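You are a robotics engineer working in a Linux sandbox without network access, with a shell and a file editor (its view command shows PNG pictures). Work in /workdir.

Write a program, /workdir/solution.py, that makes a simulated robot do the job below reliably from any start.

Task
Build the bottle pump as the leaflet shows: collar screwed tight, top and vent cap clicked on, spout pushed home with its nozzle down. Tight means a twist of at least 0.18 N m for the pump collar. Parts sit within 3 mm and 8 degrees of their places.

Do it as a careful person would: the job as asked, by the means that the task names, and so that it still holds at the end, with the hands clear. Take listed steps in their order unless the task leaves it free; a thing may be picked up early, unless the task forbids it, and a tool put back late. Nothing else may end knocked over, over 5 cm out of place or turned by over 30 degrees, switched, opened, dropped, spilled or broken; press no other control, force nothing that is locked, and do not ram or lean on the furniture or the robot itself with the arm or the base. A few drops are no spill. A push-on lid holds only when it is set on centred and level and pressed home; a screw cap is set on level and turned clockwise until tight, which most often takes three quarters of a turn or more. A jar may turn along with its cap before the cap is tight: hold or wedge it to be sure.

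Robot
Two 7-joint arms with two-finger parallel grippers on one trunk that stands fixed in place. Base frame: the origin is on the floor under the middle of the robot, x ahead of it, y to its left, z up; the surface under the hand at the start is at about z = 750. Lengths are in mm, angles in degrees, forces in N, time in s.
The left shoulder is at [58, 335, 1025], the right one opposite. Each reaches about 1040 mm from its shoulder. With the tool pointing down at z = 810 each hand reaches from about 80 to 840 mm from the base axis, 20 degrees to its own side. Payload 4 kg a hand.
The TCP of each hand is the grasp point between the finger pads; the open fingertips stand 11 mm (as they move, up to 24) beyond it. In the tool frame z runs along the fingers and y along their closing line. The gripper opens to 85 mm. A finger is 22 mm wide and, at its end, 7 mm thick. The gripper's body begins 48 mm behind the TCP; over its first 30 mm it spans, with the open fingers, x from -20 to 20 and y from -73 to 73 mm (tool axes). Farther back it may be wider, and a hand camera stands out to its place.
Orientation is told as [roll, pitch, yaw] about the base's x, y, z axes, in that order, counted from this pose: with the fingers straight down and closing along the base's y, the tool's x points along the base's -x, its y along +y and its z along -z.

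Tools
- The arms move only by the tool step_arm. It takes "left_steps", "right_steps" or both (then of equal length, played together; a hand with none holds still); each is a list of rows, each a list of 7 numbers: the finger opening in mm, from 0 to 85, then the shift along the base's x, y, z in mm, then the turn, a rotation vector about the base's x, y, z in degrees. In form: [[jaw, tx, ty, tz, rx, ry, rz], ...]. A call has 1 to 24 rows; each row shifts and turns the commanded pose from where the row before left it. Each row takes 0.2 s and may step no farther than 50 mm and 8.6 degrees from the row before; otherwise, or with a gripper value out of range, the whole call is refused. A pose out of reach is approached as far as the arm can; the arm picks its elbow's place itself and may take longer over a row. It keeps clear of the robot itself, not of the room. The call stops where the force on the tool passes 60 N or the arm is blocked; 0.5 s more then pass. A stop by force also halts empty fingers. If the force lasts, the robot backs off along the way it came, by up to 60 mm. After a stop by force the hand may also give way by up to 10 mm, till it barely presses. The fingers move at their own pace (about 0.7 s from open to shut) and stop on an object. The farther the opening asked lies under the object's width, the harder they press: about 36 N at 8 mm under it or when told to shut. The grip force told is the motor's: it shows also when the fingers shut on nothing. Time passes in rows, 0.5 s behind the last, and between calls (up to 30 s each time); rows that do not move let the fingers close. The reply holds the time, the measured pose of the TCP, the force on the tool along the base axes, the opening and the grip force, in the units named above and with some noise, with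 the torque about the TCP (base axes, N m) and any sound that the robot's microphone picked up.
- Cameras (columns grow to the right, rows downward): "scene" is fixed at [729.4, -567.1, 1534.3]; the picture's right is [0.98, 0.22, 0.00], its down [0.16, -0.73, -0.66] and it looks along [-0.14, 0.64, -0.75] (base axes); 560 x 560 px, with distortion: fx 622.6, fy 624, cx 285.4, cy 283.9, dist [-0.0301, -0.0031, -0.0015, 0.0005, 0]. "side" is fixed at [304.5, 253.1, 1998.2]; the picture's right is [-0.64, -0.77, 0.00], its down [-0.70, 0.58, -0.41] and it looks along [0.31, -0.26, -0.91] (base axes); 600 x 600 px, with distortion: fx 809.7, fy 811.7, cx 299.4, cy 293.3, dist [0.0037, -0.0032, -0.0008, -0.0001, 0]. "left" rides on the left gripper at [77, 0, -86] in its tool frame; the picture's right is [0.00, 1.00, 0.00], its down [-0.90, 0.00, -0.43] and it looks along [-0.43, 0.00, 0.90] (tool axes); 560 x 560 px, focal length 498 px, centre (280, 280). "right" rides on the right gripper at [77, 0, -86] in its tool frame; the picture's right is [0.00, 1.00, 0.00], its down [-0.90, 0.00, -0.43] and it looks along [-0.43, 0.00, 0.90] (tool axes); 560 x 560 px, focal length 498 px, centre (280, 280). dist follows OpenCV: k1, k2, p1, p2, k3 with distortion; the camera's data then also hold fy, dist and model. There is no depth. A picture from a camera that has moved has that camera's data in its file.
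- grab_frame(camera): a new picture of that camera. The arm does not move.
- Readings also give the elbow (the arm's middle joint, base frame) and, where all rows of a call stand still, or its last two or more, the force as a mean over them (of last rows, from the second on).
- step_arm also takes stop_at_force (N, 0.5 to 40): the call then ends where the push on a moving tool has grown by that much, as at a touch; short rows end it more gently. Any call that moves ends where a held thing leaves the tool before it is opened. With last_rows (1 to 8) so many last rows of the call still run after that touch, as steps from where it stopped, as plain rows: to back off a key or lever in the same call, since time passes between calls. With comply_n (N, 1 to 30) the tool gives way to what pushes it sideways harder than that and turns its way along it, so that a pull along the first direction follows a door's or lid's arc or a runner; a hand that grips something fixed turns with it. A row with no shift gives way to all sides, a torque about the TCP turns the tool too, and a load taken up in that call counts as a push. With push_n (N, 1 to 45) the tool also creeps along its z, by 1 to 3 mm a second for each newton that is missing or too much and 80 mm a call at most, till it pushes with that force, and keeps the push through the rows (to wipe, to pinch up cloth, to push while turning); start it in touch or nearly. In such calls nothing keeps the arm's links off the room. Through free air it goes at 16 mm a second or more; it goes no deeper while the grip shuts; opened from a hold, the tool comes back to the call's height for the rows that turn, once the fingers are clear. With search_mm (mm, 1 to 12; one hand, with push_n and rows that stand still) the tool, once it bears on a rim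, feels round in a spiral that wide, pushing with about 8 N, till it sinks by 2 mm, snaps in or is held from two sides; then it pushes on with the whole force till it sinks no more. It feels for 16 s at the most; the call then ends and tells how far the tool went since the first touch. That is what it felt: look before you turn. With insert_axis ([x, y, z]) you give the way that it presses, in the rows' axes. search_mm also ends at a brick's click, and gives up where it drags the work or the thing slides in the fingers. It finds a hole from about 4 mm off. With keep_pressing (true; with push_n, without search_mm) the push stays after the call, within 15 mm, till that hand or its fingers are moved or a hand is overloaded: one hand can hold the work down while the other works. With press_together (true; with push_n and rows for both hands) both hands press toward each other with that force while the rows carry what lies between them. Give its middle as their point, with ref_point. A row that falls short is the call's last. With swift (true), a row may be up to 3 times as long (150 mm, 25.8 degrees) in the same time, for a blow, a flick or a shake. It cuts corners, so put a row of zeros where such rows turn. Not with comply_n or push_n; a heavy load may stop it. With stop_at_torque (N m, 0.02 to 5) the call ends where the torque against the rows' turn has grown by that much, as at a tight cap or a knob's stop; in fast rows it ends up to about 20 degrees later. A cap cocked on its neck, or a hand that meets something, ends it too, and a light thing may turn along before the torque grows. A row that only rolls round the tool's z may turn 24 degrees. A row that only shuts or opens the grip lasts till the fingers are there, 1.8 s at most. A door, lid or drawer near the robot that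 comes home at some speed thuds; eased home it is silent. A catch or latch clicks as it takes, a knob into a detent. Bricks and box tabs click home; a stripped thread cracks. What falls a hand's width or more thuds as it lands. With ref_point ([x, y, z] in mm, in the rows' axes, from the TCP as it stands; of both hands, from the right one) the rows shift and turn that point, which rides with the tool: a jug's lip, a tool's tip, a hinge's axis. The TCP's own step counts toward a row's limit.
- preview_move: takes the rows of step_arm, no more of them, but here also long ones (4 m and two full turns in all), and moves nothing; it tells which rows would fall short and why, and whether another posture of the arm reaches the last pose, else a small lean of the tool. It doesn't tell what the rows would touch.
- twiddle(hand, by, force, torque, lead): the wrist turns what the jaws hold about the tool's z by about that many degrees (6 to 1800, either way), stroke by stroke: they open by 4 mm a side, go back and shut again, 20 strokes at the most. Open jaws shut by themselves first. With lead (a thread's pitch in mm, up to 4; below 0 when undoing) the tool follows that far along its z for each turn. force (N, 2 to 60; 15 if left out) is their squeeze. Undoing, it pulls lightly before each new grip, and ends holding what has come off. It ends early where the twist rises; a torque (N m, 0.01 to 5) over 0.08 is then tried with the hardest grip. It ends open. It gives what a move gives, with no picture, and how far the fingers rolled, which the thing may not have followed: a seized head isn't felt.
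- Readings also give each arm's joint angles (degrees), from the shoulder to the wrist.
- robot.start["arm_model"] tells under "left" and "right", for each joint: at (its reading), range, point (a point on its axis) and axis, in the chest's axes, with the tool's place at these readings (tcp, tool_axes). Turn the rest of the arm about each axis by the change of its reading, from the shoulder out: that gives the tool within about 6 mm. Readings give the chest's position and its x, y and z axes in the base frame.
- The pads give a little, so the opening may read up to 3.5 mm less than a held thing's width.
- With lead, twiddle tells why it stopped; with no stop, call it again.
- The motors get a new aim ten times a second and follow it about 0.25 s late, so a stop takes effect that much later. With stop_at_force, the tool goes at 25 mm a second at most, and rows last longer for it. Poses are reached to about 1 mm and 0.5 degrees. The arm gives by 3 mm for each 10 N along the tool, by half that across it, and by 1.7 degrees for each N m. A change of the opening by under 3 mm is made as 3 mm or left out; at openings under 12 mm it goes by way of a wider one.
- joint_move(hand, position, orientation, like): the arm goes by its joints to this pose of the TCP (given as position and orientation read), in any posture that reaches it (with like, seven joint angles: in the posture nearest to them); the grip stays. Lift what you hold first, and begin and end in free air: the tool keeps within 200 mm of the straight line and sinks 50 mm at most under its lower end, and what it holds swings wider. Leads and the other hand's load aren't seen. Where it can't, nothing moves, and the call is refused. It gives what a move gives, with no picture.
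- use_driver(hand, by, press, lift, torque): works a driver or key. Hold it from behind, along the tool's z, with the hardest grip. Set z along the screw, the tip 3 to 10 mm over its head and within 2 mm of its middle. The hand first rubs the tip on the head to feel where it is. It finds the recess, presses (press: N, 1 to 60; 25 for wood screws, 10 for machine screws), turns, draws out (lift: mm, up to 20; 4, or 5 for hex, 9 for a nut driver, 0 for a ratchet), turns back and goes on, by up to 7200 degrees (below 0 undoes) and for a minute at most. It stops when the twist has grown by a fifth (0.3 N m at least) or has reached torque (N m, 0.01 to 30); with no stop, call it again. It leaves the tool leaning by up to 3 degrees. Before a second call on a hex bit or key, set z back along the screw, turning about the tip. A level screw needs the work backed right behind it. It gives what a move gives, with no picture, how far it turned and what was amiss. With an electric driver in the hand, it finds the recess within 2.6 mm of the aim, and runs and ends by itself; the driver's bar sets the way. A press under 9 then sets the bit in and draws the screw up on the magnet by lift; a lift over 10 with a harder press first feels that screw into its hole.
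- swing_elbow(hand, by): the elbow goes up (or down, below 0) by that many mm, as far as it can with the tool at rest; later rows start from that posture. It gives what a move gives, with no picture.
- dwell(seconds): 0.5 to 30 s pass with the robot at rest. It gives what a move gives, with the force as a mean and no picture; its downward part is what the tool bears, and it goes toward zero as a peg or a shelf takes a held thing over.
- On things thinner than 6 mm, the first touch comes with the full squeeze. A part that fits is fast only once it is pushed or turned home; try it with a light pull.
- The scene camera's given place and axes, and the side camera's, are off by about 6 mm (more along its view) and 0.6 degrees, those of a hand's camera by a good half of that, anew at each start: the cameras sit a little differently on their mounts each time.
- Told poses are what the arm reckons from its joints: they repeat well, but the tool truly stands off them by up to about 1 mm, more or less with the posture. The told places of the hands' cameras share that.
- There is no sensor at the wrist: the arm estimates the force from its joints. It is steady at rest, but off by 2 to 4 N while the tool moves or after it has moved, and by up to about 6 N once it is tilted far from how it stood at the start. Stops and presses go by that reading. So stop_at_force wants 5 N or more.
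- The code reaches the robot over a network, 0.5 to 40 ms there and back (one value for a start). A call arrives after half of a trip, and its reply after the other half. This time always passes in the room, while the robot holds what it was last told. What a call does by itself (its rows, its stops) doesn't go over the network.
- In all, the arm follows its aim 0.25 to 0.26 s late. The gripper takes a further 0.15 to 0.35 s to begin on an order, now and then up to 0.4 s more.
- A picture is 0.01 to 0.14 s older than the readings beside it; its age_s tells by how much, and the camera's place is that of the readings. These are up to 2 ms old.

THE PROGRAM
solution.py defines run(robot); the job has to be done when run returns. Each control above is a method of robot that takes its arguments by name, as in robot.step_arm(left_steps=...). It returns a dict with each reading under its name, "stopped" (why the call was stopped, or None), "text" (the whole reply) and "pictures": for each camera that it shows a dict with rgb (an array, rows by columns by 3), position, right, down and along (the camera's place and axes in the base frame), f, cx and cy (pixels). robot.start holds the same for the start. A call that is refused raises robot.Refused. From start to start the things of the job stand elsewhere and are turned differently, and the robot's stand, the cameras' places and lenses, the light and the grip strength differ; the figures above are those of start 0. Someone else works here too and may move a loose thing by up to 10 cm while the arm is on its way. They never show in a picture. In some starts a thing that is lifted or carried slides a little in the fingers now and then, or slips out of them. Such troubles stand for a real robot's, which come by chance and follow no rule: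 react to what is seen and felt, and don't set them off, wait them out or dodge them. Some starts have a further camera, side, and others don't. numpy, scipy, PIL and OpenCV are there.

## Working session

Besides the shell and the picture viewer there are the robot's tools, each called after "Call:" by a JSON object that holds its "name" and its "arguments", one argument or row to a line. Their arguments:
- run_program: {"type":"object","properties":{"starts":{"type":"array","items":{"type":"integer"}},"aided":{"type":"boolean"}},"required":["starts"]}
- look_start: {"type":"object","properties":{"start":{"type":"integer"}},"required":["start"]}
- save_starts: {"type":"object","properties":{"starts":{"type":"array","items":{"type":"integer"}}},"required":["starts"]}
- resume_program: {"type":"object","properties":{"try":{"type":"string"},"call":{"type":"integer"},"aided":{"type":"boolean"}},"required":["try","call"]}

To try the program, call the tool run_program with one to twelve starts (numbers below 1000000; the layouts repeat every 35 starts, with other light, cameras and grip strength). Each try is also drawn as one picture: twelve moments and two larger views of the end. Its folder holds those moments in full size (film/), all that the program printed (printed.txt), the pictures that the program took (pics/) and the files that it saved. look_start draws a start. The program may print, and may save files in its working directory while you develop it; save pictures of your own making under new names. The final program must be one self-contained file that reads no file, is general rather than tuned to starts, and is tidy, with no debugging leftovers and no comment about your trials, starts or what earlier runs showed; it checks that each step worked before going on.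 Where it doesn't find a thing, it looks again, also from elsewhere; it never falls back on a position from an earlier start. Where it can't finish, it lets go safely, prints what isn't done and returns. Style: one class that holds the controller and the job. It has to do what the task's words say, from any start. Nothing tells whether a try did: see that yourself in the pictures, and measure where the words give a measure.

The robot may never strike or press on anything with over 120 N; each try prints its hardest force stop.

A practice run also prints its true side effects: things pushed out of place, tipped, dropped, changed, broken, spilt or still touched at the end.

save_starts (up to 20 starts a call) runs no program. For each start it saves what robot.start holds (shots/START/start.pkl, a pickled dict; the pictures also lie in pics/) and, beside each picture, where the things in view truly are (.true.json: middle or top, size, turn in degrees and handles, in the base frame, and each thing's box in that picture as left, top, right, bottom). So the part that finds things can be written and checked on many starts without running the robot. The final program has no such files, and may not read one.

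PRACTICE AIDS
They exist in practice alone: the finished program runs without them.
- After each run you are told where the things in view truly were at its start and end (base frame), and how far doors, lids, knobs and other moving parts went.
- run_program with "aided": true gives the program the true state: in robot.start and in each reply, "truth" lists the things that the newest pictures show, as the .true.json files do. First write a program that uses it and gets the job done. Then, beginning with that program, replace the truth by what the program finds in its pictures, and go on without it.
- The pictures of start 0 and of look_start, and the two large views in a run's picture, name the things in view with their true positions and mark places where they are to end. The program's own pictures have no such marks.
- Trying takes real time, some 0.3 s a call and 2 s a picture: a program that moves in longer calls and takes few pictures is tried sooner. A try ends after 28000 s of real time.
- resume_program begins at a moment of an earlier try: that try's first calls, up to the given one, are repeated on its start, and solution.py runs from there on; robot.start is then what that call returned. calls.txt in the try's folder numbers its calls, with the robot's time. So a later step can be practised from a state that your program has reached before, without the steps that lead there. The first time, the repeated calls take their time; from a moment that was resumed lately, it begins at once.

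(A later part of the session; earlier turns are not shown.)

```bash
cd /workdir && sed -n 676,1135p solution.py
```

```text
EYE = np.array([77.0, 0.0, -86.0])
HAND_BOXES = [box(low, high, "dark") for low, high in (((-20, -45, -80), (20, 45, -48)), ((-45, -45, -310), (45, 45, -80)),
                                                       ((58, -22, -108), (96, 22, -68)), ((0, -45, -190), (96, 45, -140)),
                                                       ((-70, -35, -140), (0, 35, -110)))]


def part(width, tips, band, seat=(0, 0, 0), press=6, slack=3.5):
    """width: between the pads; tips: of the fingers, and band: the middle of what they can hold, above its foot;
    seat: of its foot on the body, met within slack when it is pressed down."""
    return Record(width=width, tips=tips, band=band, seat=np.array(seat, float), press=press, slack=slack)


PARTS = {
    "body": part(50, 72, 82),
    "top": part(52, 4, 8, (0, 0, 133.4), press=20, slack=1),
    "collar": part(58, 4, 8, (0, 0, 90), slack=6),
    "bellows": part(42, 24, 32, (0, 0, 84), press=11),
    "valve": part(14, 18, 25, (0, 0, 78)),
    "vent cap": part(16, 3, 9, PEG, press=16, slack=1),
    "spout": part(12, 0, 0),
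    "spring cap": part(30, 4, 10, (0, 0, 112)),
    "spring": part(28.4, 19, 24, (0, 0, 78), slack=5),
}
SCREWED, PITCH = 81, 3
PLUG = 25
FUTILE = 100


@lru_cache(None)
def hand_points(opening):
    return np.vstack([solid_points(solid, 15) for solid in finger_shape(opening) + HAND_BOXES])


def clearance(tool, opening, points):
    """The least gap between the hand and the points or the table."""
    q = apply(inverse(tool), points[np.abs(points - tool[:3, 3]).max(1) < 330])
    gaps = [np.linalg.norm(np.maximum(np.maximum(b.low - q, q - b.high), 0), axis=1).min(initial=99)
            for b in finger_shape(opening) + HAND_BOXES]
    return min(*gaps, apply(tool, hand_points(opening))[:, 2].min() - TABLE)


def grip_pose(tips, R, width):
    """The tool's pose with the middle of the fingertips at a point."""
    return pose(tips - R[:, 2] * fingertip(width), R)


def camera_pose(target, R, distance):
    """The tool's pose with its camera facing a point."""
    return pose(target - R @ (EYE + distance * np.array([-0.43, 0, 0.903])), R)


def standing_grasps(name, T):
    """(cost, tool pose) of grasps from above, along the part's axis or leaning from it."""
    spec, axis = PARTS[name], T[:3, 2]
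    for lean in (0, 8, -8, 16, -16, 24, -24, 32, 40):
        for extra in (0, 4):
            height = spec.tips + 11 * abs(np.sin(np.radians(lean))) + extra
            for yaw in range(0, 360, 15):
                R = swing(Z, axis) @ tool_axes(yaw, lean)
                yield abs(lean) / 8 + (lean < 0) / 2 + extra / 2, grip_pose(T[:3, 3] + axis * height, R, spec.width)


def resting(name, R, spot):
    """The pose of a part that rests on the table in attitude R, its middle over the spot."""
    return pose(np.r_[spot - (R @ middle(name))[:2], TABLE - (surface(name, 4.0)[0] @ R[2]).min()], R)


def pitched(held, pitch):
    """The attitude of a held part that is stood upright and then pitched about the fingers' closing line."""
    axis = held[:3, 2]
    across = unit(Y - axis * axis[1])
    return turn(Y * pitch) @ np.array([np.cross(across, axis), across, axis]) @ held[:3, :3]


def fallen_grasps(name, T):
    """Grasps of a part on its side or its head; all but the futile ones can set it down a quarter turn nearer to upright."""
    spec, lying, hand = PARTS[name], abs(T[2, 2]) < 0.7, hand_points(PARTS[name].width + 11)
    yaws = bearing(T[:3, 2]) + np.arange(0, 360, 180 if lying else 45)
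    level = np.eye(3) if lying else swing(Z * np.sign(T[2, 2]), T[:3, 2])
    for yaw, lean in product(yaws, (-44, -38, -32, -26, -13, 0, 13, 26, 46, 52, 58, 64)):
        R = level @ tool_axes(yaw, lean)
        for depth, aside in product((2, 4, 7, 10), (0, -3, 3, -6, 6, -8, 8)):
            G = grip_pose(apply(T, Z * spec.band) + R[:, 2] * depth + R[:, 0] * aside, R, spec.width)
            if apply(G, hand)[:, 2].min() > TABLE - 1:
                held = inverse(G) @ T
                room = max(apply(resting(name, pitched(held, pitch), (0, 0)) @ inverse(held), hand)[:, 2].min() - TABLE
                           for pitch in ([0] if lying else [90, -90]))
                yield (FUTILE if room < -1 else 1.5 * max(3 - room, 0)) + abs(aside) / 4 + (10 - depth) / 3, G


def spout_grasps(T):
    """Grasps across the tube; those near its middle, with the camera over the nozzle end, can put it in directly."""
    along = T[:3, 0]
    level = swing(unit(along * [1, 1, 0]), along)
    for flip, lean, roll in product((0, 180), (0, -10, 10, -20, 20, -30, 30), (0, 8, -8, 16, -16, 28, -28)):
        R = level @ tool_axes(bearing(along) + 180 + flip, lean, roll)
        for x, depth in product((58, 50, 68, 77, 43, 11), (11, 7, 4, 1)):
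            regrasp = flip > 0 or lean > 0 or x < 50
            cost = 7 * regrasp + abs(lean) / 8 + abs(roll) / 10 + min(abs(x - 58) / 10, 2) + (11 - depth) / 3
            yield cost, grip_pose(apply(T, (x, 0, 0)) + R[:, 2] * depth, R, PARTS["spout"].width)


def pushes(name, T, others):
    """(cost, tool pose) of shut fingers beside a part, the tool's x toward free room and along any axis it could roll on."""
    points = apply(T, surface(name, 5.0)[0])
    centre, floor = apply(T, middle(name)), points[:, 2].min()
    walls = KDTree(others[others[:, 2] > floor + 7, :2])
    for yaw in range(0, 360, 15):
        way = tool_axes(yaw)[:, 0]
        gaps = np.array([walls.query((points + way * far)[:, :2], distance_upper_bound=20)[0]
                         for far in (12, 24, 36)]).clip(0, 20)
        rolling = abs(np.cross(way, T[:3, 2])[2]) * (name != "spout")
        for height in (3, 8):
            tips = np.r_[(centre - way * (((centre - points) @ way).max() + 17))[:2], floor + height]
            yield (40 * (gaps < 2).mean() + 5 - gaps[-1].min() / 4 + 8 * rolling + height / 3 - way[0],
                   grip_pose(tips, tool_axes(yaw), 0))


def tilt_and_twist(start, goal):
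    """The turn that swings the tool to its new direction, and the twist about that direction which is then left."""
    tilt = swing(start[:3, 2], goal[:3, 2])
    return turn_of(tilt), turn_of((tilt @ start[:3, :3]).T @ goal[:3, :3])[2]


def between(start, goal, pace=40.0, long_way=False):
    """Poses along the straight line; the tool swings and twists evenly."""
    tilt, twist = tilt_and_twist(start, goal)
    twist -= long_way * 360 * np.sign(twist)
    shift = goal[:3, 3] - start[:3, 3]
    n = int(max(np.linalg.norm(shift) / pace, (np.linalg.norm(tilt) + abs(twist)) / min(8.0, pace))) + 1
    return [pose(start[:3, 3] + shift * k, turn(tilt * k) @ start[:3, :3] @ turn(Z * twist * k))
            for k in np.linspace(0, 1, n + 1)]


def steps_through(poses, pace=40.0):
    """(shift, turn) steps that lead through the poses."""
    fine = poses[:1] + [T for a, b in zip(poses, poses[1:]) if not np.allclose(a, b) for T in between(a, b, pace)[1:]]
    return [(b[:3, 3] - a[:3, 3], turn_of(b[:3, :3] @ a[:3, :3].T)) for a, b in zip(fine, fine[1:])]


def lifted(poses, carried, obstacles, low):
    """The poses raised till the carried points pass over the obstacles; if low, they also sink where there is room."""
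    grid = make_grid(*WORKSPACE, 6)
    heights = np.full(grid.size[::-1], TABLE, np.float32)
    np.maximum.at(heights, cells_of(grid, obstacles), obstacles[:, 2])
    heights = cv2.dilate(heights, np.ones((7, 7)))
    heights += 12 + (heights - TABLE) / 5 if low else 18
    needs = np.array([(heights[cells_of(grid, c)] - c[:, 2]).max() for c in (apply(T, carried) for T in poses)])
    ends = [0, -1] if low else slice(None)
    needs[ends] = np.maximum(needs[ends], 0)
    apart = np.abs(np.subtract.outer(np.arange(len(poses)), np.arange(len(poses))))
    return [shifted(T, Z * lift) for T, lift in zip(poses, (needs - apart * (25 if low else 12)).max(1))]


# ------------------------------------------------------------ controller, job

HANDS = ("left", "right")
SIDE = {"left": 1, "right": -1}
OTHER = {"left": "right", "right": "left"}
TOWARD_RIGHT, TOWARD_LEFT = -95, 85
EASY_JOINTS = [0, 15, -10, 110, 5, 55, 0]
WRIST_BEND = 5
GIVE = 0.5       # mm per N of a press along the tool
OVERTRAVEL = 16  # how far past its seat a part is pushed if nothing resists
FOUND = 0.12
ATTEMPTS = 10


class PumpBuilder:
    """A step that goes wrong raises RuntimeError; persist() then takes stock and tries it again."""

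    def __init__(self, robot):
        self.robot = robot
        self.state = robot.start
        self.troubles = (RuntimeError, LookupError, ValueError, robot.Refused)
        self.shoulder = {hand: np.array(robot.start["arm_model"][hand]["point"][1]) + robot.start["chest position"]
                         for hand in HANDS}
        self.opening = {hand: 85.0 for hand in HANDS}
        self.mount = {hand: pose() for hand in HANDS}
        self.places = {}        # things on the table, in the base frame
        self.fitted = {}        # parts on the pump, in the body's frame
        self.clicked = set()    # parts that were heard to snap on
        self.missing = set()    # parts that are not where they were last seen
        self.strays = set()     # parts that have been missing, and may lie any way up
        self.load = None        # the part being carried: its hand, name and pose in the tool's frame
        self.steadying = False  # whether the right hand holds the pump
        self.choice = []        # the hand and pose chosen last
        self.unlucky = []       # choices that were followed by trouble
        self.least_merit = FOUND
        self.heard = ""
        self.survey_views = []

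    # ---- readings and plain moves

    def call(self, control, **arguments):
        reply = getattr(self.robot, control)(**arguments)
        self.state = {**self.state, "heard": "", **reply}
        self.heard += str(self.state["heard"])
        return reply.get("stopped")

    def tool(self, hand):
        R = Rotation.from_euler("xyz", self.state[hand + "_orientation"], degrees=True).as_matrix()
        return pose(self.state[hand + "_position"], R @ DOWN)

    def width(self, hand):
        return self.state[hand + "_gripper_width"]

    def force(self, hand):
        return np.array(self.state[hand + "_wrist_force"])

    def play(self, hand, steps, **options):
        """Runs (shift, turn) steps; returns why they were stopped, or None."""
        rows = [[float(v) for v in (self.opening[hand], *shift, *rotation)] for shift, rotation in steps]
        stopped = None
        while rows and not stopped:
            stopped, rows = self.call("step_arm", **{hand + "_steps": rows[:24]}, **options), rows[24:]
        if self.load and self.has_slipped_out():
            lost, self.load = self.load, None
            self.places[lost.name] = self.tool(lost.hand) @ lost.pose
            self.missing.add(lost.name)
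            raise RuntimeError(f"the {lost.name} has left the fingers")
        return stopped

    def has_slipped_out(self):
        return self.width(self.load.hand) < PARTS[self.load.name].width - 4.5

    def carries(self, hand):
        return self.load is not None and self.load.hand == hand

    def rest(self, hand, rows=1):
        self.play(hand, [(np.zeros(3), np.zeros(3))] * rows)

    def jaws(self, hand, opening):
        self.opening[hand] = float(np.clip(opening, 0, 85))
        self.rest(hand)

    def open_if_empty(self, hand):
        if not self.carries(hand):
            self.opening[hand] = 85.0

    def is_at(self, hand, goal, mm, degrees):
        miss = inverse(self.tool(hand)) @ goal
        return np.linalg.norm(miss[:3, 3]) < mm and np.linalg.norm(turn_of(miss[:3, :3])) < degrees

    def follow(self, hand, steps, goal):
        """Plays steps that lead to the goal, and sees that the hand gets there."""
        stopped = self.play(hand, steps)
        if stopped or not self.is_at(hand, goal, 6, 4):
            raise RuntimeError(f"the {hand} hand did not get to {goal[:3, 3].round()} ({stopped or 'out of reach'})")

    def glide(self, hand, goal, pace=40.0):
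        self.follow(hand, steps_through([self.tool(hand), goal], pace), goal)

    def creep(self, hand, goal):
        """Moves slowly along the tool to the goal; tells whether it got there before it touched anything."""
        self.play(hand, steps_through([self.tool(hand), goal], 5), stop_at_force=8)
        return (goal[:3, 3] - self.tool(hand)[:3, 3]) @ goal[:3, 2] < 2.5

    def nudge(self, hand, shift, pace=40.0, **options):
        n = int(np.linalg.norm(shift) / pace) + 1
        return self.play(hand, [(np.asarray(shift, float) / n, np.zeros(3))] * n, **options)

    def settle(self, hand, goal, within=0.4):
        for _ in range(4):
            if not self.is_at(hand, goal, within, 0.5):
                self.glide(hand, goal)

    def can_play(self, hand, steps):
        """Asks the robot whether the arm can follow the steps."""
        size = len(steps) // 24 + 1
        rows = []
        for k in range(0, len(steps), size):
            R = np.eye(3)
            for _, rotation in steps[k:k + size]:
                R = turn(rotation) @ R
            rows.append([float(v) for v in (self.opening[hand], *sum(s for s, _ in steps[k:k + size]), *turn_of(R))])
        return not rows or "fall short" not in self.robot.preview_move(**{hand + "_steps": rows})["text"]

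    # ---- moves among the things

    def things(self):
        return {**self.places, **{name: self.places["body"] @ T for name, T in self.fitted.items() if "body" in self.places}}

    def cloud_without(self, name):
        return cloud_of({key: T for key, T in self.things().items() if key != name}, 3.0)

    def route(self, hand, *goals):
        """Steps over everything to the first goal, if the arm can follow them and go on to the other goals.

        The hand turns the way that does not wind the wrist up. A part is carried slowly, and no higher than need be.
        """
        start, goal, loaded = self.tool(hand), goals[0], self.carries(hand)
        sweep = wrap(bearing(goal[:3, 3] - self.shoulder[hand]) - bearing(start[:3, 3] - self.shoulder[hand]))
        long_way = abs(self.winding(hand, start) + tilt_and_twist(start, goal)[1] + sweep - self.winding(hand, goal)) > 180
        poses = self.raised(hand, between(start, goal, 29, long_way), loaded and "body" not in self.missing)
        steps = steps_through([start, *poses, goal], 16 if loaded else 40)
        return steps if self.can_play(hand, steps + steps_through(list(goals))) else None

    def raised(self, hand, poses, low=False):
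        """The poses lifted clear of everything; on a low way, the long spout is given room to droop in the fingers."""
        carried = hand_points(self.opening[hand])
        if self.carries(hand):
            for droop in (-35, 0, 35) if low and self.load.name == "spout" else (0,):
                held = moved(self.load.pose, np.r_[0, 0, 0, Y * droop], np.eye(3), Z * fingertip(self.width(hand)))
                carried = np.vstack([carried, apply(held, surface(self.load.name, 6)[0])])
        return lifted(poses, carried, cloud_of(self.things(), 4.0), low)

    def travel(self, hand, *goals):
        """Goes over everything to the first of the goals that the arm can reach, from a fresh posture if need be."""
        for afresh in (False, True):
            if afresh:
                self.unwind(hand)
            for goal in goals:
                steps = self.route(hand, goal)
                if steps is not None:
                    return self.follow(hand, steps, goal)
        raise RuntimeError(f"the {hand} arm has no way to where it is needed")

    def parked(self, hand):
        return pose((350, 380 * SIDE[hand], 1000), tool_axes(180))

    def park(self, hand):
        if not self.is_at(hand, self.parked(hand), 10, 10):
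            self.open_if_empty(hand)
            self.travel(hand, self.parked(hand))

    def unwind(self, hand):
        """Parks an arm by its joints, in a posture that leaves each of them room to turn."""
        easy = np.abs(np.array(self.state[hand + "_joint angles"]) - EASY_JOINTS).max() < 60
        if not (easy and self.is_at(hand, self.parked(hand), 10, 10)):
            self.nudge(hand, Z * max(TABLE + 250 - self.tool(hand)[2, 3], 0))
            self.nudge(hand, (Z / 5 - X) * max(self.tool(hand)[0, 3] - 550, 0))
            with suppress(self.robot.Refused):
                self.call("joint_move", hand=hand, position=self.parked(hand)[:3, 3].tolist(),
                          orientation=[0, 0, 180], like=EASY_JOINTS)

    def make_room(self, hand):
        """Takes the other arm out of the way."""
        if hand == "right":
            self.unsteady()
        if not self.steadying:
            self.park(OTHER[hand])

    def within_reach(self, hand, T):
        return NEAREST < np.linalg.norm(T[:3, 3] - WRIST * T[:3, 2] - self.shoulder[hand]) < REACH

    def winding(self, hand, T):
        """How far a tool pose twists the wrist from its middle."""
        easy = swing(-Z, T[:3, 2]) @ tool_axes(bearing(T[:3, 3] - self.shoulder[hand]) + 180)
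        return turn_of(easy.T @ T[:3, :3])[2]

    def strain(self, hand, T):
        """How awkward a tool pose is for the arm; infinite if out of reach, or if the forearm would sweep low over the pump."""
        twist, wrist = abs(self.winding(hand, T)), apply(T, -WRIST * Z)
        crossing = wrist[2] < TABLE + 250 and SIDE[hand] * wrist[1] < 110
        reached = self.within_reach(hand, T) and self.within_reach(hand, shifted(T, 50 * (Z - T[:3, 2])))
        return (twist / 100) ** 2 if twist < 150 and reached and not crossing else np.inf

    def choose(self, name, options, width, margin, wanted=5.0, least=0.8):
        """The (cost, hand, tool pose) option that best combines a low cost, an easy posture and room for the hand.

        The hand needs room both shut to the width and opened by the margin. Choices that ended in trouble cost more.
        """
        def alike(hand, T, choices):
            return sum(hand == other and np.abs(T - U)[:3, :3].max() < 0.3 and np.abs(T - U).max() < 25 for other, U in choices)

        queue = [(cost + self.strain(hand, T) + 2 * alike(hand, T, self.unlucky), k, None)
                 for k, (cost, hand, T) in enumerate(options)]
        heapify(queue)
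        everything, others = cloud_of(self.things(), 3.0), self.cloud_without(name)
        refused = []
        while queue and queue[0][0] < np.inf and len(refused) < 8:
            cost, k, gap = heappop(queue)
            _, hand, T = options[k]
            if alike(hand, T, refused):
                continue
            if gap is None:
                gap = min(clearance(T, width + margin, everything), clearance(T, width, others))
                if gap > least and clearance(T, width + 3, everything) > 0:
                    heappush(queue, (cost + 1.2 * max(wanted - gap, 0), k, gap))
                continue
            self.make_room(hand)
            if self.route(hand, T @ pose(-50 * Z), T) is not None:
                self.choice = [(hand, T)]
                return hand, T
            refused.append((hand, T))
        return None, None

    # ---- looking

    def look(self, hand):
        self.rest(hand)
        self.call("grab_frame", camera=hand)
        return make_view(self.state["pictures"][hand], self.mount[hand], self.tool(hand), self.width(hand))

    def view_from_above(self, hand, x, y, height, ahead=0.0):
        """Looks down from over (x, y), or from as near to that as the arm reaches, at a point that far ahead of it."""
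        outward = unit((np.array([x, y, 0]) - self.shoulder[hand]) * [1, 1, 0])
        eyes = [np.array([x, y, TABLE + height]) - back * outward for back in sorted(range(-200, 500, 40), key=abs)]
        goals = [camera_pose(eye, swing(-Z, (x + ahead, y, TABLE) - eye) @ tool_axes(180 - 90 * SIDE[hand], 25.5), 0)
                 for eye in eyes]
        self.open_if_empty(hand)
        self.travel(hand, *[goal for goal in goals if self.within_reach(hand, goal)][:6])
        view = self.look(hand)
        if self.carries(hand):
            points = surface(self.load.name)[0]
            view.blockers.append(([box(points.min(0), points.max(0), "dark")], view.tool @ self.load.pose))
        return view

    def survey(self):
        """Looks over the table."""
        self.unwind("right")
        self.unwind("left")
        self.survey_views = [self.view_from_above("left", 620, y, 450, ahead)
                             for y, ahead in ((420, -20), (290, 70), (160, -20), (30, 70), (-100, 0))]
        self.read_survey()

    def read_survey(self):
        """Notes the furniture, and the parts that have no place yet, as far as the survey shows them."""
        self.places.update(find_furniture(self.survey_views))
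        for name in [name for name in PARTS if name not in self.places]:
            merit, T = find_part(self.survey_views, make_grid(*WORKSPACE, 2.5), name, attitudes(name),
                                 taken_by(self.places, name))
            if merit > FOUND:
                self.places[name] = T
        self.missing = set(PARTS) - set(self.places)

    def search(self, name, decoys=()):
        """Finds a missing part: around its last place, then all over the table from both sides, but not at the decoys.

        After a search in vain, a fainter likeness will do.
        """
        self.missing.add(name)
        self.strays.add(name)
        self.unsteady()
        rounds = [("left", [(x, y, 430) for y in (460, 240, 20)]) for x in (680, 400)]
        rounds += [("right", [(x, y, 430) for y in (20, -200, -420)]) for x in (680, 400)]
        if name in self.places:
            x, y = apply(self.places[name], middle(name))[:2]
            hand = self.load.hand if self.load else "left" if y > -60 else "right"
            rounds.insert(0, (hand, [(x, y + 60, 380), (x, y - 60, 380)]))
        others, extras = (self.places, self.fittings()) if name == "body" else (self.things(), ())
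        for hand, stations in rounds:
            self.make_room(hand)
            views = [self.view_from_above(hand, *station) for station in stations]
            spots = np.array(stations)[:, :2]
            grid = make_grid(spots.min(0) - 260, spots.max(0) + 260, 2.5)
            merit, T = find_stray(views, grid, name, np.vstack([taken_by(others, name), *decoys]), extras)
            if merit > self.least_merit:
                self.places[name] = T
                self.missing.remove(name)
                if name == "body" and stands(T):
                    self.places[name] = upright(T)
                    self.strays.remove(name)
                return
        self.least_merit = max(0.75 * self.least_merit, FOUND / 2)
        raise RuntimeError(f"the {name} is nowhere to be seen")

    def fittings(self, without=None):
        """The solids of the parts on the pump, in the body's frame."""
```

```bash
cd /workdir && sed -n 1135,1785p solution.py
```

```text
        """The solids of the parts on the pump, in the body's frame."""
        return [Record(**{**vars(solid), "frame": T @ solid.frame})
                for name, T in self.fitted.items() for solid in SHAPES[name] if name not in ("spring", without)]

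    def locate_pump(self, view, without=None):
        """Finds the pump near its last place, leaving a doubtful part out of account."""
        blockers = [(SHAPES[without], self.places["body"] @ self.fitted[without])] if without in self.fitted else []
        if self.load:
            blockers.append((SHAPES[self.load.name], view.tool @ self.load.pose))
        shape = SHAPES["body"] + self.fittings(without)
        T, support = fit([view], shape, self.places["body"], [4, 4, 0, 0, 0, 4], blockers=blockers)
        if support < 0.42 or not stands(T):
            self.missing.add("body")
            raise RuntimeError("the pump is not where it stood")
        self.places["body"] = T

    def locate_load(self, view):
        """Finds how the part sits in the fingers, where it may have swivelled or slid; if by much, it counts as fallen."""
        name, before, axes = self.load.name, view.tool @ self.load.pose, view.tool[:3, :3]
        tips = apply(view.tool, Z * fingertip(PARTS[name].width))

        def best_fit(guesses, *leeways):
            return best(fit_part([view], name, guess, leeway, axes, tips) for guess, leeway in product(guesses, leeways))

        (T, support), slid = (best_fit([before], [1.5, 1, slide, 0.3, 0.3, 1],
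                                       [1.5, 1, slide, 1, 1 if name == "spring" else 4, 1])
                              for slide in (0.4, 5))
        if abs((slid[0] - before)[:3, 3] @ axes[:, 2]) > (3.5 if name == "spring" else 2) and slid[1] > support + 0.01:
            T, support = slid
        if support < 0.42:
            far = best_fit([moved(shifted(before, axes @ (aside, 0, down)), np.r_[0, 0, 0, 0, swivel, 0], axes, tips)
                            for aside, down, swivel in product((-12, 0, 12), (2, 10, 18), (-36, -18, 0, 18, 36))],
                           [4, 1, 4, 1, 8, 1])
            if far[1] > support + 0.1:
                T, support = far
        if name in self.strays and name in TWO_ENDED:
            reverse = best_fit([flipped(name, T)], [1.5, 1, 2, 1, 4, 1])
            if reverse[1] > support + 0.05:
                T, support = reverse
        if support > 0.33:
            self.load.pose = inverse(view.tool) @ T
        axis, aside = 0 if name == "spout" else 2, (apply(T, middle(name)) - apply(before, middle(name))) @ axes[:, 0]
        self.load.fallen |= support <= 0.33 or angle(T[:3, axis], before[:3, axis]) > 15 or abs(aside) > 10

    def sight_on_pump(self, name, T, back=0):
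        """Looks down on the pump; returns the pose near T at which a part is seen there, or None."""
        hand = "left" if self.steadying else min(HANDS, key=lambda side: np.linalg.norm(self.tool(side)[:3, 3] - T[:3, 3]))
        self.make_room(hand)
        self.opening[hand] = 85.0
        R = tool_axes(bearing(-self.tool(hand)[:3, 0]))
        self.travel(hand, pose(np.r_[T[:2, 3], self.pump_top() + 42] - back * R[:, 0], R))
        view, on_body = self.look(hand), inverse(self.places["body"]) @ T
        self.locate_pump(view, without=name)
        body = self.places["body"]
        T, pump = body @ on_body, [(SHAPES["body"] + self.fittings(name), body)]
        T, support = fit_part([view], name, T, [0.6, 0.6, 2.5, 2, 2, 0], np.eye(3), T[:3, 3], pump)
        merit = np.sqrt(colour_share(view, name, T, pump)) * support ** 2
        return T if merit > FOUND else None

    def pump_top(self):
        return cloud_of({name: T for name, T in self.things().items() if name == "body" or name in self.fitted})[:, 2].max()

    def calibrate(self, hand):
        """Learns how the hand's camera sits from four views of the body."""
        self.make_room(hand)
        self.opening[hand] = 85.0
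        body, views = self.places["body"], []
        for yaw, lean, distance in ((90, 0, 190), (180, 25, 260), (240, -25, 200), (270, 0, 190)):
            R = tool_axes(bearing(body[:3, 3] - self.shoulder[hand]) + yaw, lean)
            self.travel(hand, camera_pose(body[:3, 3] + Z * 80, R, distance))
            views.append(self.look(hand))
        mount, body, support = fit_mount(views, SHAPES["body"], body)
        if support < 0.45:
            self.missing.add("body")
            raise RuntimeError("the body did not stand still for the camera")
        self.mount[hand], self.places["body"] = self.mount[hand] @ mount, body
        if hand == "left":
            for view in self.survey_views:
                view.camera = view.camera @ mount
            for name in set(PARTS) & set(self.places) - {"body"}:
                self.places[name] = refine(self.survey_views, name, self.places[name])[0]
            self.read_survey()

    # ---- picking and laying down

    def plan_grasp(self, name, hands, target=None):
        """The hand, its pose and its opening for taking a part; the jaws open less where there is little room."""
        T = self.places[name]
        grasps = spout_grasps(T) if name == "spout" else standing_grasps(name, T) if stands(T) else fallen_grasps(name, T)
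        toll = 8 if name in ("spout", "vent cap") else 0.5
        options = [(cost + toll * (hand == "right"), hand, G) for cost, G in grasps for hand in hands]
        if target is not None and stands(T):
            options = [(cost + self.strain(hand, target @ inverse(T) @ G), hand, G) for cost, hand, G in options]
        for limit, (margin, least, graze) in product((FUTILE, np.inf), ((23, 3, 0), (11, 2, 0), (7, 0.5, 1.5))[name != "body":]):
            raised = [(cost, hand, shifted(G, Z * graze)) for cost, hand, G in options if cost < limit]
            hand, goal = self.choose(name, raised, PARTS[name].width, margin, least=least)
            if hand:
                return hand, shifted(goal, -Z * graze), float(PARTS[name].width + margin)
        if name in self.strays and apply(T, surface(name)[0])[:, 2].min() < TABLE + 20:
            self.push_clear(name)
        self.missing.add(name)
        raise RuntimeError(f"there is no way to take hold of the {name}")

    def push_clear(self, name):
        """Slides a part away from whatever leaves the fingers no room to take it."""
        options = [(cost, hand, T @ pose(R=turn(Z * twist)))
                   for cost, T in pushes(name, self.places[name], self.cloud_without(name))
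                   for hand in HANDS for twist in (0, 90, 180, 270)]
        hand, goal = self.choose(name, options, 0, 0, wanted=3)
        if hand:
            self.opening[hand] = 0.0
            self.travel(hand, shifted(goal, Z * 40))
            if self.creep(hand, goal):
                way = unit((apply(self.places[name], middle(name)) - goal[:3, 3]) * [1, 1, 0])
                self.nudge(hand, way * 45, 3, stop_at_force=10)
                self.nudge(hand, -way * 5)
            self.nudge(hand, Z * 60)

    def sightings(self, hand, name, stations, finder):
        """Looks at a part from each station (a list of tool poses that would do); tells whether it stayed where it was seen."""
        taken = taken_by(self.places if name == "body" else self.things(), name)
        self.opening[hand], views = 85.0, []
        for station in stations:
            self.travel(hand, *station)
            views.append(self.look(hand))
            last = self.places[name]
            merit, T = finder(views, last, taken)
            if merit < self.least_merit:
                self.missing.add(name)
                return False
            self.places[name] = T
        self.places[name] = settled(views, name, T, self.places.get("tray"))
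        first, second = (apply(U, middle(name)) for U in (last, T))
        return np.linalg.norm(np.cross(second - first, unit(first - views[0].camera[:3, 3]))) < 6

    def inspect(self, name, target=None):
        """Two close looks on the way to a grasp; returns the hand that took them if the part is there."""
        hand, goal, _ = self.plan_grasp(name, HANDS, target)
        rise = (apply(self.places[name], surface(name)[0])[:, 2].max() - goal[2, 3] + 36) / -goal[2, 2]
        aside = 50 * np.sign((self.shoulder[hand] - goal[:3, 3]) @ goal[:3, 1])
        stations = [[goal @ pose((0, aside * share, -rise - 55 * share)) for share in shares] for shares in ((1, 0.6, 0.3), (0,))]
        return self.sightings(hand, name, stations, lambda views, T, taken: find_again(views[-1:], name, T, taken)) and [hand]

    def inspect_stray(self, name, leans):
        """Looks at a part that may lie any way up, with the tool at each of the leans; returns the hands if it is there."""
        points, centre = apply(self.places[name], surface(name, 8.0)[0]), apply(self.places[name], middle(name))
        others = [(SHAPES[key], T) for key, T in self.things().items() if key not in (name, "tray")]
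        hand = "left" if centre[1] > -60 else "right"
        self.make_room(hand)
        self.opening[hand] = 85.0

        def awkwardness(T):
            return self.strain(hand, T) + T[2, 3] / 30 + 8 * hidden(points, apply(T, EYE), others).mean()

        def station(wanted):
            distance, poses = 135 + np.ptp(surface(name)[0], axis=0).max(), []
            for lean in (wanted, 48, 25):
                around = [self.raised(hand, [camera_pose(centre, tool_axes(yaw, lean), distance)])[0]
                          for yaw in range(0, 360, 30)]
                poses += sorted((T for T in around if self.within_reach(hand, T)), key=awkwardness)[:6]
            return poses

        def finder(views, T, taken):
            return find_stray(views, grid_around(name, T), name, taken, self.fittings() if name == "body" else (), close=True)

        return self.sightings(hand, name, [station(lean) for lean in leans], finder) and HANDS

    def pick(self, name, target=None):
        """Takes a part with the hand that suits it, and that can bring it to the target pose if there is one."""
        self.unsteady()
        for hand in HANDS:
            if self.state[hand + "_joint angles"][WRIST_BEND] < 0:
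                self.unwind(hand)
        decoys = []
        for leans in ((25, -10), (-10, 25), (25, -10), (5, -15), (25, -10)):
            if name in self.missing:
                self.search(name, decoys[1:])
            hands = self.inspect_stray(name, leans) if name in self.strays else self.inspect(name, target)
            if hands:
                return self.grasp(name, *self.plan_grasp(name, hands, target))
            if name in self.missing:
                decoys.append(apply(self.places[name], surface(name)[0]))
        raise RuntimeError(f"the {name} does not stay where it is seen")

    def grasp(self, name, hand, goal, opening):
        spec, T = PARTS[name], self.places[name]
        over = goal @ pose(-Z * (apply(T, surface(name)[0])[:, 2].max() - goal[2, 3] + 30) / -goal[2, 2])
        self.opening[hand] = opening
        self.travel(hand, over)
        self.settle(hand, over, 0.7)
        if self.creep(hand, goal):
            self.jaws(hand, spec.width - 8)
        if not -3.5 < self.width(hand) - spec.width < (1.6 if stands(T) or name == "spout" else 3):
            self.let_go(hand)
            self.missing.add(name)
            raise RuntimeError(f"the fingers missed the {name}")
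        self.load = Record(hand=hand, name=name, pose=inverse(self.tool(hand)) @ T, fallen=name != "spout" and not stands(T))
        self.load.pose[1, 3] -= (inverse(self.tool(hand)) @ goal @ pose(Z * fingertip(spec.width)))[1, 3]
        del self.places[name]
        self.nudge(hand, 10 * (Z - goal[:3, 2]), 10)

    def let_go(self, hand, back=45):
        self.load = None
        self.jaws(hand, self.width(hand) + 11)
        self.nudge(hand, -self.tool(hand)[:3, 2] * back)

    def free_spots(self, centres, radius):
        """Those of the centres that have that much free table around them, else the freest."""
        points = cloud_of(self.things(), 4.0)[:, :2]
        rooms = [np.linalg.norm(points - centre, axis=1).min(initial=radius) for centre in centres]
        return [centre for centre, room in zip(centres, rooms) if room >= max(rooms)]

    def lay_down(self, spots, ways):
        """Sets the carried part on the table at one of the spots, in one of the (cost, attitude) ways."""
        self.unsteady()
        hand, name = self.load.hand, self.load.name
        options = [(cost + 3 * drop, hand, shifted(resting(name, R, spot), Z * drop) @ inverse(self.load.pose))
                   for (cost, R), spot, drop in product(ways, spots, (0, 3, 8))]
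        _, goal = self.choose(name, options, PARTS[name].width, 11, least=0)
        if goal is None:
            raise RuntimeError(f"there is no place to set the {name} down")
        self.travel(hand, shifted(goal, Z * 10))
        self.set_down()

    def set_down(self):
        """Lowers the carried part till the table bears it, and lets go."""
        hand, name = self.load.hand, self.load.name
        for _ in range(2):
            gap = apply(self.tool(hand) @ self.load.pose, surface(name)[0])[:, 2].min() - TABLE
            if gap > 2:
                self.nudge(hand, -Z * (gap + 8), 3, stop_at_force=7)
        T = self.tool(hand) @ self.load.pose
        self.places[name] = upright(T) if name == "body" and stands(T) else resting(name, T[:3, :3], apply(T, middle(name))[:2])
        if name != "spout" and not stands(T):
            self.strays.add(name)
        self.let_go(hand)

    def lay_aside(self):
        """Puts the carried part where the left hand can take it in comfort, upright if it can be brought so."""
        name, held = self.load.name, self.load.pose
        spots = self.free_spots([np.array([x, y]) for y in (230, 280, 180, -180) for x in (430, 400, 370)], 85)[:4]
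        if name == "spout":
            R = (self.tool(self.load.hand) @ held)[:3, :3]
            R = turn(-Z * bearing(R[:, 0])) @ R
            ways = [(abs(yaw - TOWARD_LEFT) / 60, turn(Z * yaw) @ swing(R[:, 0], X) @ R) for yaw in range(-135, 91, 45)]
        else:
            ways = [(0, turn(Z * yaw) @ pitched(held, 0)) for yaw in range(0, 360, 30)]
            ways += [(abs(pitch) / 3, turn(Z * yaw) @ pitched(held, pitch))
                     for yaw in (75, 105, 255, 285) for pitch in (90, -90, 180)]
        self.lay_down(spots, ways)

    def take(self, name, target=None):
        """Picks a part up as it stands; one that has fallen over is first stood up again."""
        if self.load and self.load.name != name:
            self.lay_aside()
        for _ in range(5):
            if not self.load:
                self.pick(name, target)
            if not self.load.fallen:
                return self.load.hand
            self.locate_load(self.look(self.load.hand))
            self.lay_aside()
        raise RuntimeError(f"the {name} does not stay upright")

    # ---- the steadying hand
< truncated lines 266-344 >
...   load, self.load = self.load, None
        self.nudge(load.hand, shift, 3, stop_at_force=force)
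        self.load = load
        return self.tool(load.hand) @ load.pose

    def put_on(self, name):
        """Puts a round part on its seat and sees that it stays there; one that sits askew is taken off again."""
        seat = PARTS[name].seat
        end, heading = (1, TOWARD_RIGHT) if name == "vent cap" else (-1, TOWARD_LEFT)
        if "collar" not in self.fitted and not self.is_handy(end):
            self.stand_body(heading)
        if name in self.missing and name in self.places and self.beside_seat(name, self.places[name]) < 20:
            self.retake(name, self.sight_on_pump(name, self.places["body"] @ pose(seat)))
        if name not in self.fitted:
            self.lower_onto_seat(name)
        self.check_seat(name)

    def beside_seat(self, name, T):
        return np.linalg.norm((apply(T, middle(name)) - apply(self.places["body"], PARTS[name].seat))[:2])

    def retake(self, name, T):
        """Grips a part that was seen at T on the pump; if it was not seen, it has to be searched for."""
        self.places[name] = self.places["body"] @ pose(PARTS[name].seat) if T is None else T
        self.fitted.pop(name, None)
        self.missing.add(name)
        if T is not None:
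            self.unsteady()
            self.grasp(name, *self.plan_grasp(name, HANDS))
            self.missing.remove(name)

    def lower_onto_seat(self, name):
        """Aims, lowers a part till it bears, eases off and lets go; if it catches on a rim, tries again a little aside."""
        spec = PARTS[name]
        hand, goal = self.fetch(name)
        rise = self.pump_top() - TABLE - spec.seat[2] + 6
        aside = -unit(goal[:3, 0] * [1, 1, 0]) * (24 + 0.6 * spec.width) - (self.places["body"][:3, :3] @ spec.seat) * [1, 1, 0]
        lookout = shifted(goal, aside + Z * (rise + 18))
        for attempt in range(6):
            self.travel(hand, lookout)
            self.aim(hand)
            if name == "vent cap" and not self.steadying:
                self.steady(1)
                self.aim(hand)
            offset = turn(Z * 144 * attempt) @ X * 1.3 * (attempt > 0)
            self.glide(hand, shifted(self.over_seat(rise + 12), offset), 16)
            drop = 12 if name == "vent cap" else rise
            self.glide(hand, shifted(self.over_seat(drop), offset), 16)
            self.settle(hand, shifted(self.over_seat(drop), offset))
            self.heard, idle = "", self.force(hand)[2]
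            T = inverse(self.places["body"]) @ self.push_load(-Z * (drop + OVERTRAVEL), spec.press)
            gap = T[2, 3] - spec.seat[2]
            if "snap" in self.heard:
                self.clicked.add(name)
            if name in self.clicked or 1 - OVERTRAVEL < gap < spec.slack:
                self.fitted[name], self.load = pose(spec.seat, turn(Z * bearing(T[:3, 0]))), None
                self.nudge(hand, Z * GIVE * max(self.force(hand)[2] - idle - 3, 0))
                return self.let_go(hand)
            self.rest(hand)
            self.nudge(hand, Z * (drop - gap), 16)
        self.lay_aside()
        raise RuntimeError(f"the {name} does not go down onto its seat")

    def check_seat(self, name):
        """Looks, from two places if need be, whether a part sits level and fully down."""
        for back in (0, 45):
            T = self.sight_on_pump(name, self.places["body"] @ self.fitted[name], back)
            if T is not None:
                down = T[2, 3] - TABLE - self.fitted[name][2, 3] < (9 if name == "spring" else 4)
                if name in self.clicked or (down and self.beside_seat(name, T) < 3 and angle(T[:3, 2], Z) < 8):
                    return
        self.clicked.discard(name)
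        self.retake(name, T)
        raise RuntimeError(f"the {name} does not sit on its seat")

    def twists(self):
        """The twist about the pump's axis that the two hands feel, as a mean."""
        self.rest("left", 5)
        felt = [self.state[hand + "_moment"][2]
                + np.cross(self.tool(hand)[:3, 3] - self.places["body"][:3, 3], self.force(hand))[2] / 1000
                for hand in HANDS]
        return np.array(felt)

    def screw_collar(self):
        """Turns the collar down stroke by stroke until both hands feel that it is tight."""
        spec, hand = PARTS["collar"], "left"
        self.make_room(hand)
        self.opening[hand] = 85.0
        first = bearing(self.places["body"][:3, 0]) + 205

        def grip(height, yaw):
            return grip_pose(self.places["body"][:3, 3] + Z * (height + 6), tool_axes(yaw), spec.width)

        self.travel(hand, grip(165, first))
        self.locate_pump(self.look(hand))
        self.steady(-1)
        self.locate_pump(self.look(hand))
        self.opening[hand] = spec.width + 11
        self.glide(hand, grip(self.fitted["collar"][2, 3] + 20, first))
        if not self.creep(hand, grip(self.fitted["collar"][2, 3], first)):
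            self.nudge(hand, Z * 70)
            raise RuntimeError("the fingers do not pass over the collar")
        for _ in range(18):
            height = self.fitted["collar"][2, 3]
            self.settle(hand, grip(height, first))
            slack = self.twists()
            self.jaws(hand, spec.width - 8)
            if abs(self.width(hand) - spec.width) > 3:
                self.let_go(hand, 70)
                raise RuntimeError("the fingers missed the collar")
            turned = 0
            for _ in range(6):
                sink = -Z * PITCH * 5 / 360 * (height > SCREWED)
                stopped = self.play(hand, [(sink, -Z * 5)] * round((120 - turned) / 5), stop_at_torque=0.6)
                if stopped:
                    self.play(hand, [(np.zeros(3), -Z * 2)] * 3)
                felt = (self.twists() - slack) * [1, -1]
                turned = (first - bearing(-self.tool(hand)[:3, 0]) + 30) % 360 - 30
                if felt.min() > 0.25 and felt.mean() > 0.35 and height < SCREWED + 4:
                    print(f"The collar bears a twist of {felt.min():.2f} N m.")
                    self.fitted["collar"][2, 3] = SCREWED
                    self.let_go(hand, 70)
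                    return self.check_collar()
                if turned > 115 or not stopped:
                    break
            self.fitted["collar"][2, 3] = max(height - PITCH * turned / 360, SCREWED)
            self.jaws(hand, spec.width + 11)
        self.nudge(hand, Z * 85)
        raise RuntimeError("the collar does not get tight")

    def check_collar(self):
        T = self.sight_on_pump("collar", self.places["body"] @ self.fitted["collar"])
        if T is not None and T[2, 3] - TABLE > SCREWED + 3:
            self.fitted["collar"][2, 3] = T[2, 3] - TABLE
            raise RuntimeError("the collar is not all the way down")

    def outlet(self):
        return self.places["body"] @ OUTLET

    def plug_in_spout(self):
        """Slides the spout most of the way into the outlet, whichever way its nozzle points."""
        hand, home = self.fetch("spout")

        def holding(depth):
            held, mouth = self.load.pose, self.outlet()
            R = swing(home[:3, :3] @ held[:3, 0], mouth[:3, 0]) @ home[:3, :3]
            return pose(apply(mouth, -depth * X) - R @ held[:3, 3], R)

        for attempt in range(6):
            self.travel(hand, *self.raised(hand, [camera_pose(apply(self.places["body"], (20, -55, 60)), home[:3, :3], 240)]))
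            self.aim(hand)
            if not self.steadying:
                self.steady(-1)
                self.aim(hand)
            self.travel(hand, holding(-30))
            self.locate_load(self.look(hand))
            mouth = self.outlet()
            offset = mouth[:3, :3] @ turn(X * 137 * attempt) @ Z * 0.8 * np.sqrt(attempt)
            self.settle(hand, shifted(holding(-4), offset))
            T = inverse(mouth) @ self.push_load(-mouth[:3, 0] * 22, 10)
            if T[0, 3] < -14 or self.has_slipped_out():
                self.fitted["spout"] = OUTLET @ pose(T[0, 3] * X, swing(T[:3, 0], X) @ T[:3, :3])
                self.load = None
                self.jaws(hand, 30)
                return
            self.glide(hand, holding(-30))
        raise RuntimeError("the spout does not enter the outlet")

    def on_spout(self, roll):
        """The left hand's pose across the plugged-in spout, rolled about it."""
        T = self.outlet() @ pose((self.fitted["spout"][0, 3] - OUTLET[0, 3] + 58) * X, turn(X * roll))
        return T @ grip_pose(-7 * Z, tool_axes(180), PARTS["spout"].width)

    def check_spout(self):
        """Looks at the spout in the outlet; returns its depth and the turn of its nozzle from straight down."""
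        self.opening["left"] = 50.0
        self.glide("left", shifted(self.on_spout(0), Z * 25))
        view, spout = self.look("left"), self.fitted["spout"]
        self.locate_pump(view, without="spout")
        del self.fitted["spout"]
        body = self.places["body"]
        pump = [(SHAPES["body"] + self.fittings(), body)]
        fits = [fit([view], SHAPES["spout"], body @ spout @ pose(R=turn(X * roll)), [4, 0.5, 0.5, 12, 2, 1.5],
                    body[:3, :3], (20, 0, 0), pump)
                for roll in range(0, 360, 30)]
        T, support = best(fits)
        if support < 0.35:
            self.places["spout"] = T
            self.missing.add("spout")
            raise RuntimeError("the spout is not in the outlet")
        T = inverse(self.outlet()) @ T
        roll = turn_of(swing(T[:3, 0], X) @ T[:3, :3])[0]
        self.fitted["spout"] = OUTLET @ pose(T[0, 3] * X, turn(X * roll))
        return -T[0, 3], roll

    def press_spout(self):
        """Pushes along the outlet till the right hand feels a firm push, then eases off; tells whether it felt one."""
        self.rest("left", 3)
        inward, idle, hardest = -self.outlet()[:3, 0], self.force("right"), 0
        for wanted in (15, 4):
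            for _ in range(10):
                felt = (self.force("right") - idle) @ inward
                hardest = max(hardest, felt)
                if abs(wanted - felt) < 1.5:
                    break
                step = inward * np.clip(0.7 * (wanted - felt), -5, 5)
                self.play("left", [(step, np.zeros(3))] + [(np.zeros(3), np.zeros(3))] * 3)
        self.fitted["spout"][0, 3] = OUTLET[0, 3] - PLUG
        return hardest > 10

    def push_spout_home(self):
        """Plugs the spout in, rolls its nozzle down and pushes it home, till it is both felt and seen to be there."""
        if "spout" not in self.fitted:
            self.plug_in_spout()
        else:
            self.travel("left", shifted(self.on_spout(0), Z * 25))
            self.check_spout()
            self.steady(-1)
        hand, pressed = "left", False
        for _ in range(10):
            depth, roll = self.check_spout()
            if pressed and abs(roll) < 5 and depth > PLUG - 1.5:
                return
            low, high = (next((side * lean for lean in (35, 22, 10)
                               if self.can_play(hand, steps_through([self.tool(hand), self.on_spout(side * lean)]))), 0)
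                         for side in (-1, 1))
            stroke = np.clip(roll, low - high, high - low)
            start = np.clip(stroke, low, high)
            self.opening[hand] = 26.0
            self.glide(hand, shifted(self.on_spout(start), -self.on_spout(start)[:3, 2] * 20))
            self.glide(hand, self.on_spout(start), 10)
            self.jaws(hand, 3)
            if abs(self.width(hand) - PARTS["spout"].width) > 3:
                self.let_go(hand)
                raise RuntimeError("the fingers missed the spout")
            if abs(stroke) > 2:
                self.play(hand, steps_through([self.on_spout(start - stroke * k) for k in np.linspace(0, 1, 12)]))
                self.fitted["spout"] = self.fitted["spout"] @ pose(R=turn(-X * stroke))
            pressed = abs(roll) < 6 and self.press_spout()
            self.jaws(hand, 26)
            self.nudge(hand, -self.tool(hand)[:3, 2] * 20)
        raise RuntimeError("the spout does not go home with its nozzle down")

    # ---- the whole job

    def persist(self, step, *arguments):
        self.choice, self.unlucky, self.least_merit = [], [], FOUND
        for attempt in range(ATTEMPTS):
            try:
                if attempt and attempt % 3 == 0:
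                    self.withdraw()
                if attempt:
                    self.unsteady()
                if "body" in self.missing:
                    self.search("body")
                if "valve" in self.fitted and not stands(self.places.get("body", pose())):
                    raise RuntimeError("the pump has fallen over")
                return step(*arguments)
            except self.troubles as trouble:
                self.unlucky, self.choice = self.unlucky + self.choice, []
                if attempt == ATTEMPTS - 1:
                    raise
                print(f"Trying again because {trouble}.")

    def build(self):
        steps = [("survey the table", self.survey),
                 ("stand the body between the arms", self.stand_body, TOWARD_RIGHT),
                 ("set up the left camera", self.calibrate, "left"),
                 ("set up the right camera", self.calibrate, "right"),
                 ("click the vent cap on", self.put_on, "vent cap"),
                 ("turn the body round", self.stand_body, TOWARD_LEFT),
                 ("put the valve in", self.put_on, "valve"),
                 ("put the spring in", self.put_on, "spring"),
                 ("put the spring cap on", self.put_on, "spring cap"),
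                 ("put the bellows on", self.put_on, "bellows"),
                 ("put the collar on", self.put_on, "collar"),
                 ("screw the collar tight", self.screw_collar),
                 ("click the top on", self.put_on, "top"),
                 ("push the spout home, nozzle down", self.push_spout_home)]
        for k, (_, *step) in enumerate(steps):
            try:
                self.persist(*step)
            except self.troubles as trouble:
                print(f"Stopped because {trouble}. Not done: {'; '.join(title for title, *_ in steps[k:])}.")
                break
        else:
            print("The pump is built.")
        self.withdraw()
        if self.load:
            with suppress(*self.troubles):
                self.set_down()
            self.withdraw()

    def withdraw(self):
        """Lays down whatever is held and takes both hands up and away."""
        with suppress(*self.troubles):
            if self.load and "body" not in self.missing:
                self.lay_aside()
        for hand in HANDS:
            with suppress(*self.troubles):
                if hand == "right":
                    self.unsteady()
                self.park(hand)
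            with suppress(*self.troubles):
                self.unwind(hand)


def run(robot):
    PumpBuilder(robot).build()
```

```bash
cd /workdir && sed -n 1398,1482p solution.py; ls runs/062_start182/pics | tail -150 | head -5; ls runs/062_start182/pics | wc -l; cat lg; cat b.sh
```

```text
    # ---- the steadying hand

    def steadying_pose(self, end):
        """The right hand's pose on the body's outlet (end 1) or on the shelf opposite (end -1)."""
        body = self.places["body"]
        out = body[:3, 0] * end
        return grip_pose(body[:3, 3] + out * 33 + Z * (55 if end > 0 else 50), tool_axes(bearing(out), 70), 18)

    def steady(self, end):
        if self.steadying:
            return
        goal = self.steadying_pose(end)
        self.opening["right"] = 45.0
        self.travel("right", shifted(goal, self.places["body"][:3, 0] * end * 50))
        self.steadying = True
        if self.creep("right", goal):
            self.jaws("right", 0)
        if not 13 < self.width("right") < 23:
            self.missing.add("body")
            raise RuntimeError("the right hand missed the pump")

    def unsteady(self):
        if self.steadying:
            self.jaws("right", 45)
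            self.steadying = False
            self.nudge("right", -self.tool("right")[:3, 2] * 60)
            self.park("right")

    # ---- the steps of the job

    def stand_body(self, heading):
        """Stands the body on the free table between the arms, its outlet toward the heading."""
        self.take("body", pose((420, 0, TABLE), turn(Z * heading)))
        spots = self.free_spots([np.array([x, y]) for y in (0, -30, 30) for x in (430, 410, 390, 370, 350)], 85)
        self.lay_down(spots[:1], [(0, turn(Z * heading))])
        if not self.inspect("body") or abs(wrap(bearing(self.places["body"][:3, 0]) - heading)) > 6:
            raise RuntimeError("the body does not stand as it was set down")

    def is_handy(self, end):
        """Whether the body stands where the right hand can hold that end of it."""
        if "body" not in self.places or not stands(self.places["body"]):
            return False
        goal, around = self.steadying_pose(end), {name: T for name, T in self.places.items() if name != "body"}
        return self.within_reach("right", goal) and clearance(goal, 45, cloud_of(around, 3.0)) > 2

    def over_seat(self, rise):
        """The tool pose, near the present one, that holds the carried part upright this far over its seat."""
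        R, held = self.tool(self.load.hand)[:3, :3], self.load.pose
        R = swing(R @ held[:3, 2], Z) @ R
        return pose(apply(self.places["body"], PARTS[self.load.name].seat) + Z * rise - R @ held[:3, 3], R)

    def fetch(self, name):
        """Takes a part so that it can go onto the pump; returns the hand and its pose with the part in place."""
        for _ in range(3):
            hand = self.take(name)
            body, held = self.places["body"], self.load.pose
            if name == "spout":
                homes = [body @ OUTLET @ pose(-PLUG * X, turn(X * roll)) @ inverse(held) for roll in range(0, 360, 5)]
                options = [(angle(T[:3, 2], -Z) / 5, hand, T) for T in homes if held[0, 0] > 0]
            else:
                seats = [body @ pose(PARTS[name].seat, turn(Z * yaw)) @ inverse(held) for yaw in range(0, 360, 10)]
                options = [((name == "vent cap") * angle(T[:3, 0], body[:3, 0]) / 20, hand, T) for T in seats]
            if hand == "left" or name not in ("spout", "vent cap"):
                _, goal = self.choose(name, options, PARTS[name].width, 8, wanted=3)
                if goal is not None:
                    return hand, goal
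            self.lay_aside()
        raise RuntimeError(f"the {name} cannot be held the right way")

    def aim(self, hand):
        """Looks at the carried part and at the pump beside it."""
        view = self.look(hand)
        self.locate_load(view)
        self.locate_pump(view)
        if self.load.fallen:
            raise RuntimeError(f"the {self.load.name} has shifted in the fingers")

    def push_load(self, shift, force):
        """Pushes the carried part toward its place, where it may stay even if it slips; returns its pose."""
        load, self.load = self.load, None
        self.nudge(load.hand, shift, 3, stop_at_force=force)
        self.load = load
        return self.tool(load.hand) @ load.pose

667_right.json
667_right.png
672_right.json
672_right.png
676_right.json
406
#!/bin/bash
# lg run start [from-pattern] : condensed log
f=$(ls -d /workdir/runs/*$1_start$2)/log.txt
sed -n "/${3:-STEP}/,/${4:-ZZZZ}/p" $f | grep -v -e 'no route' -e 'changed by as much' -e 'heard snap' -e 'torque grew' | sed 's/ \+/ /g; s/\[ /[/g' | cut -c1-150
#!/bin/bash
cd /workdir; cat src/[a-y]_*.py devrun.py "$@" > solution.py; python3 -m py_compile solution.py
```

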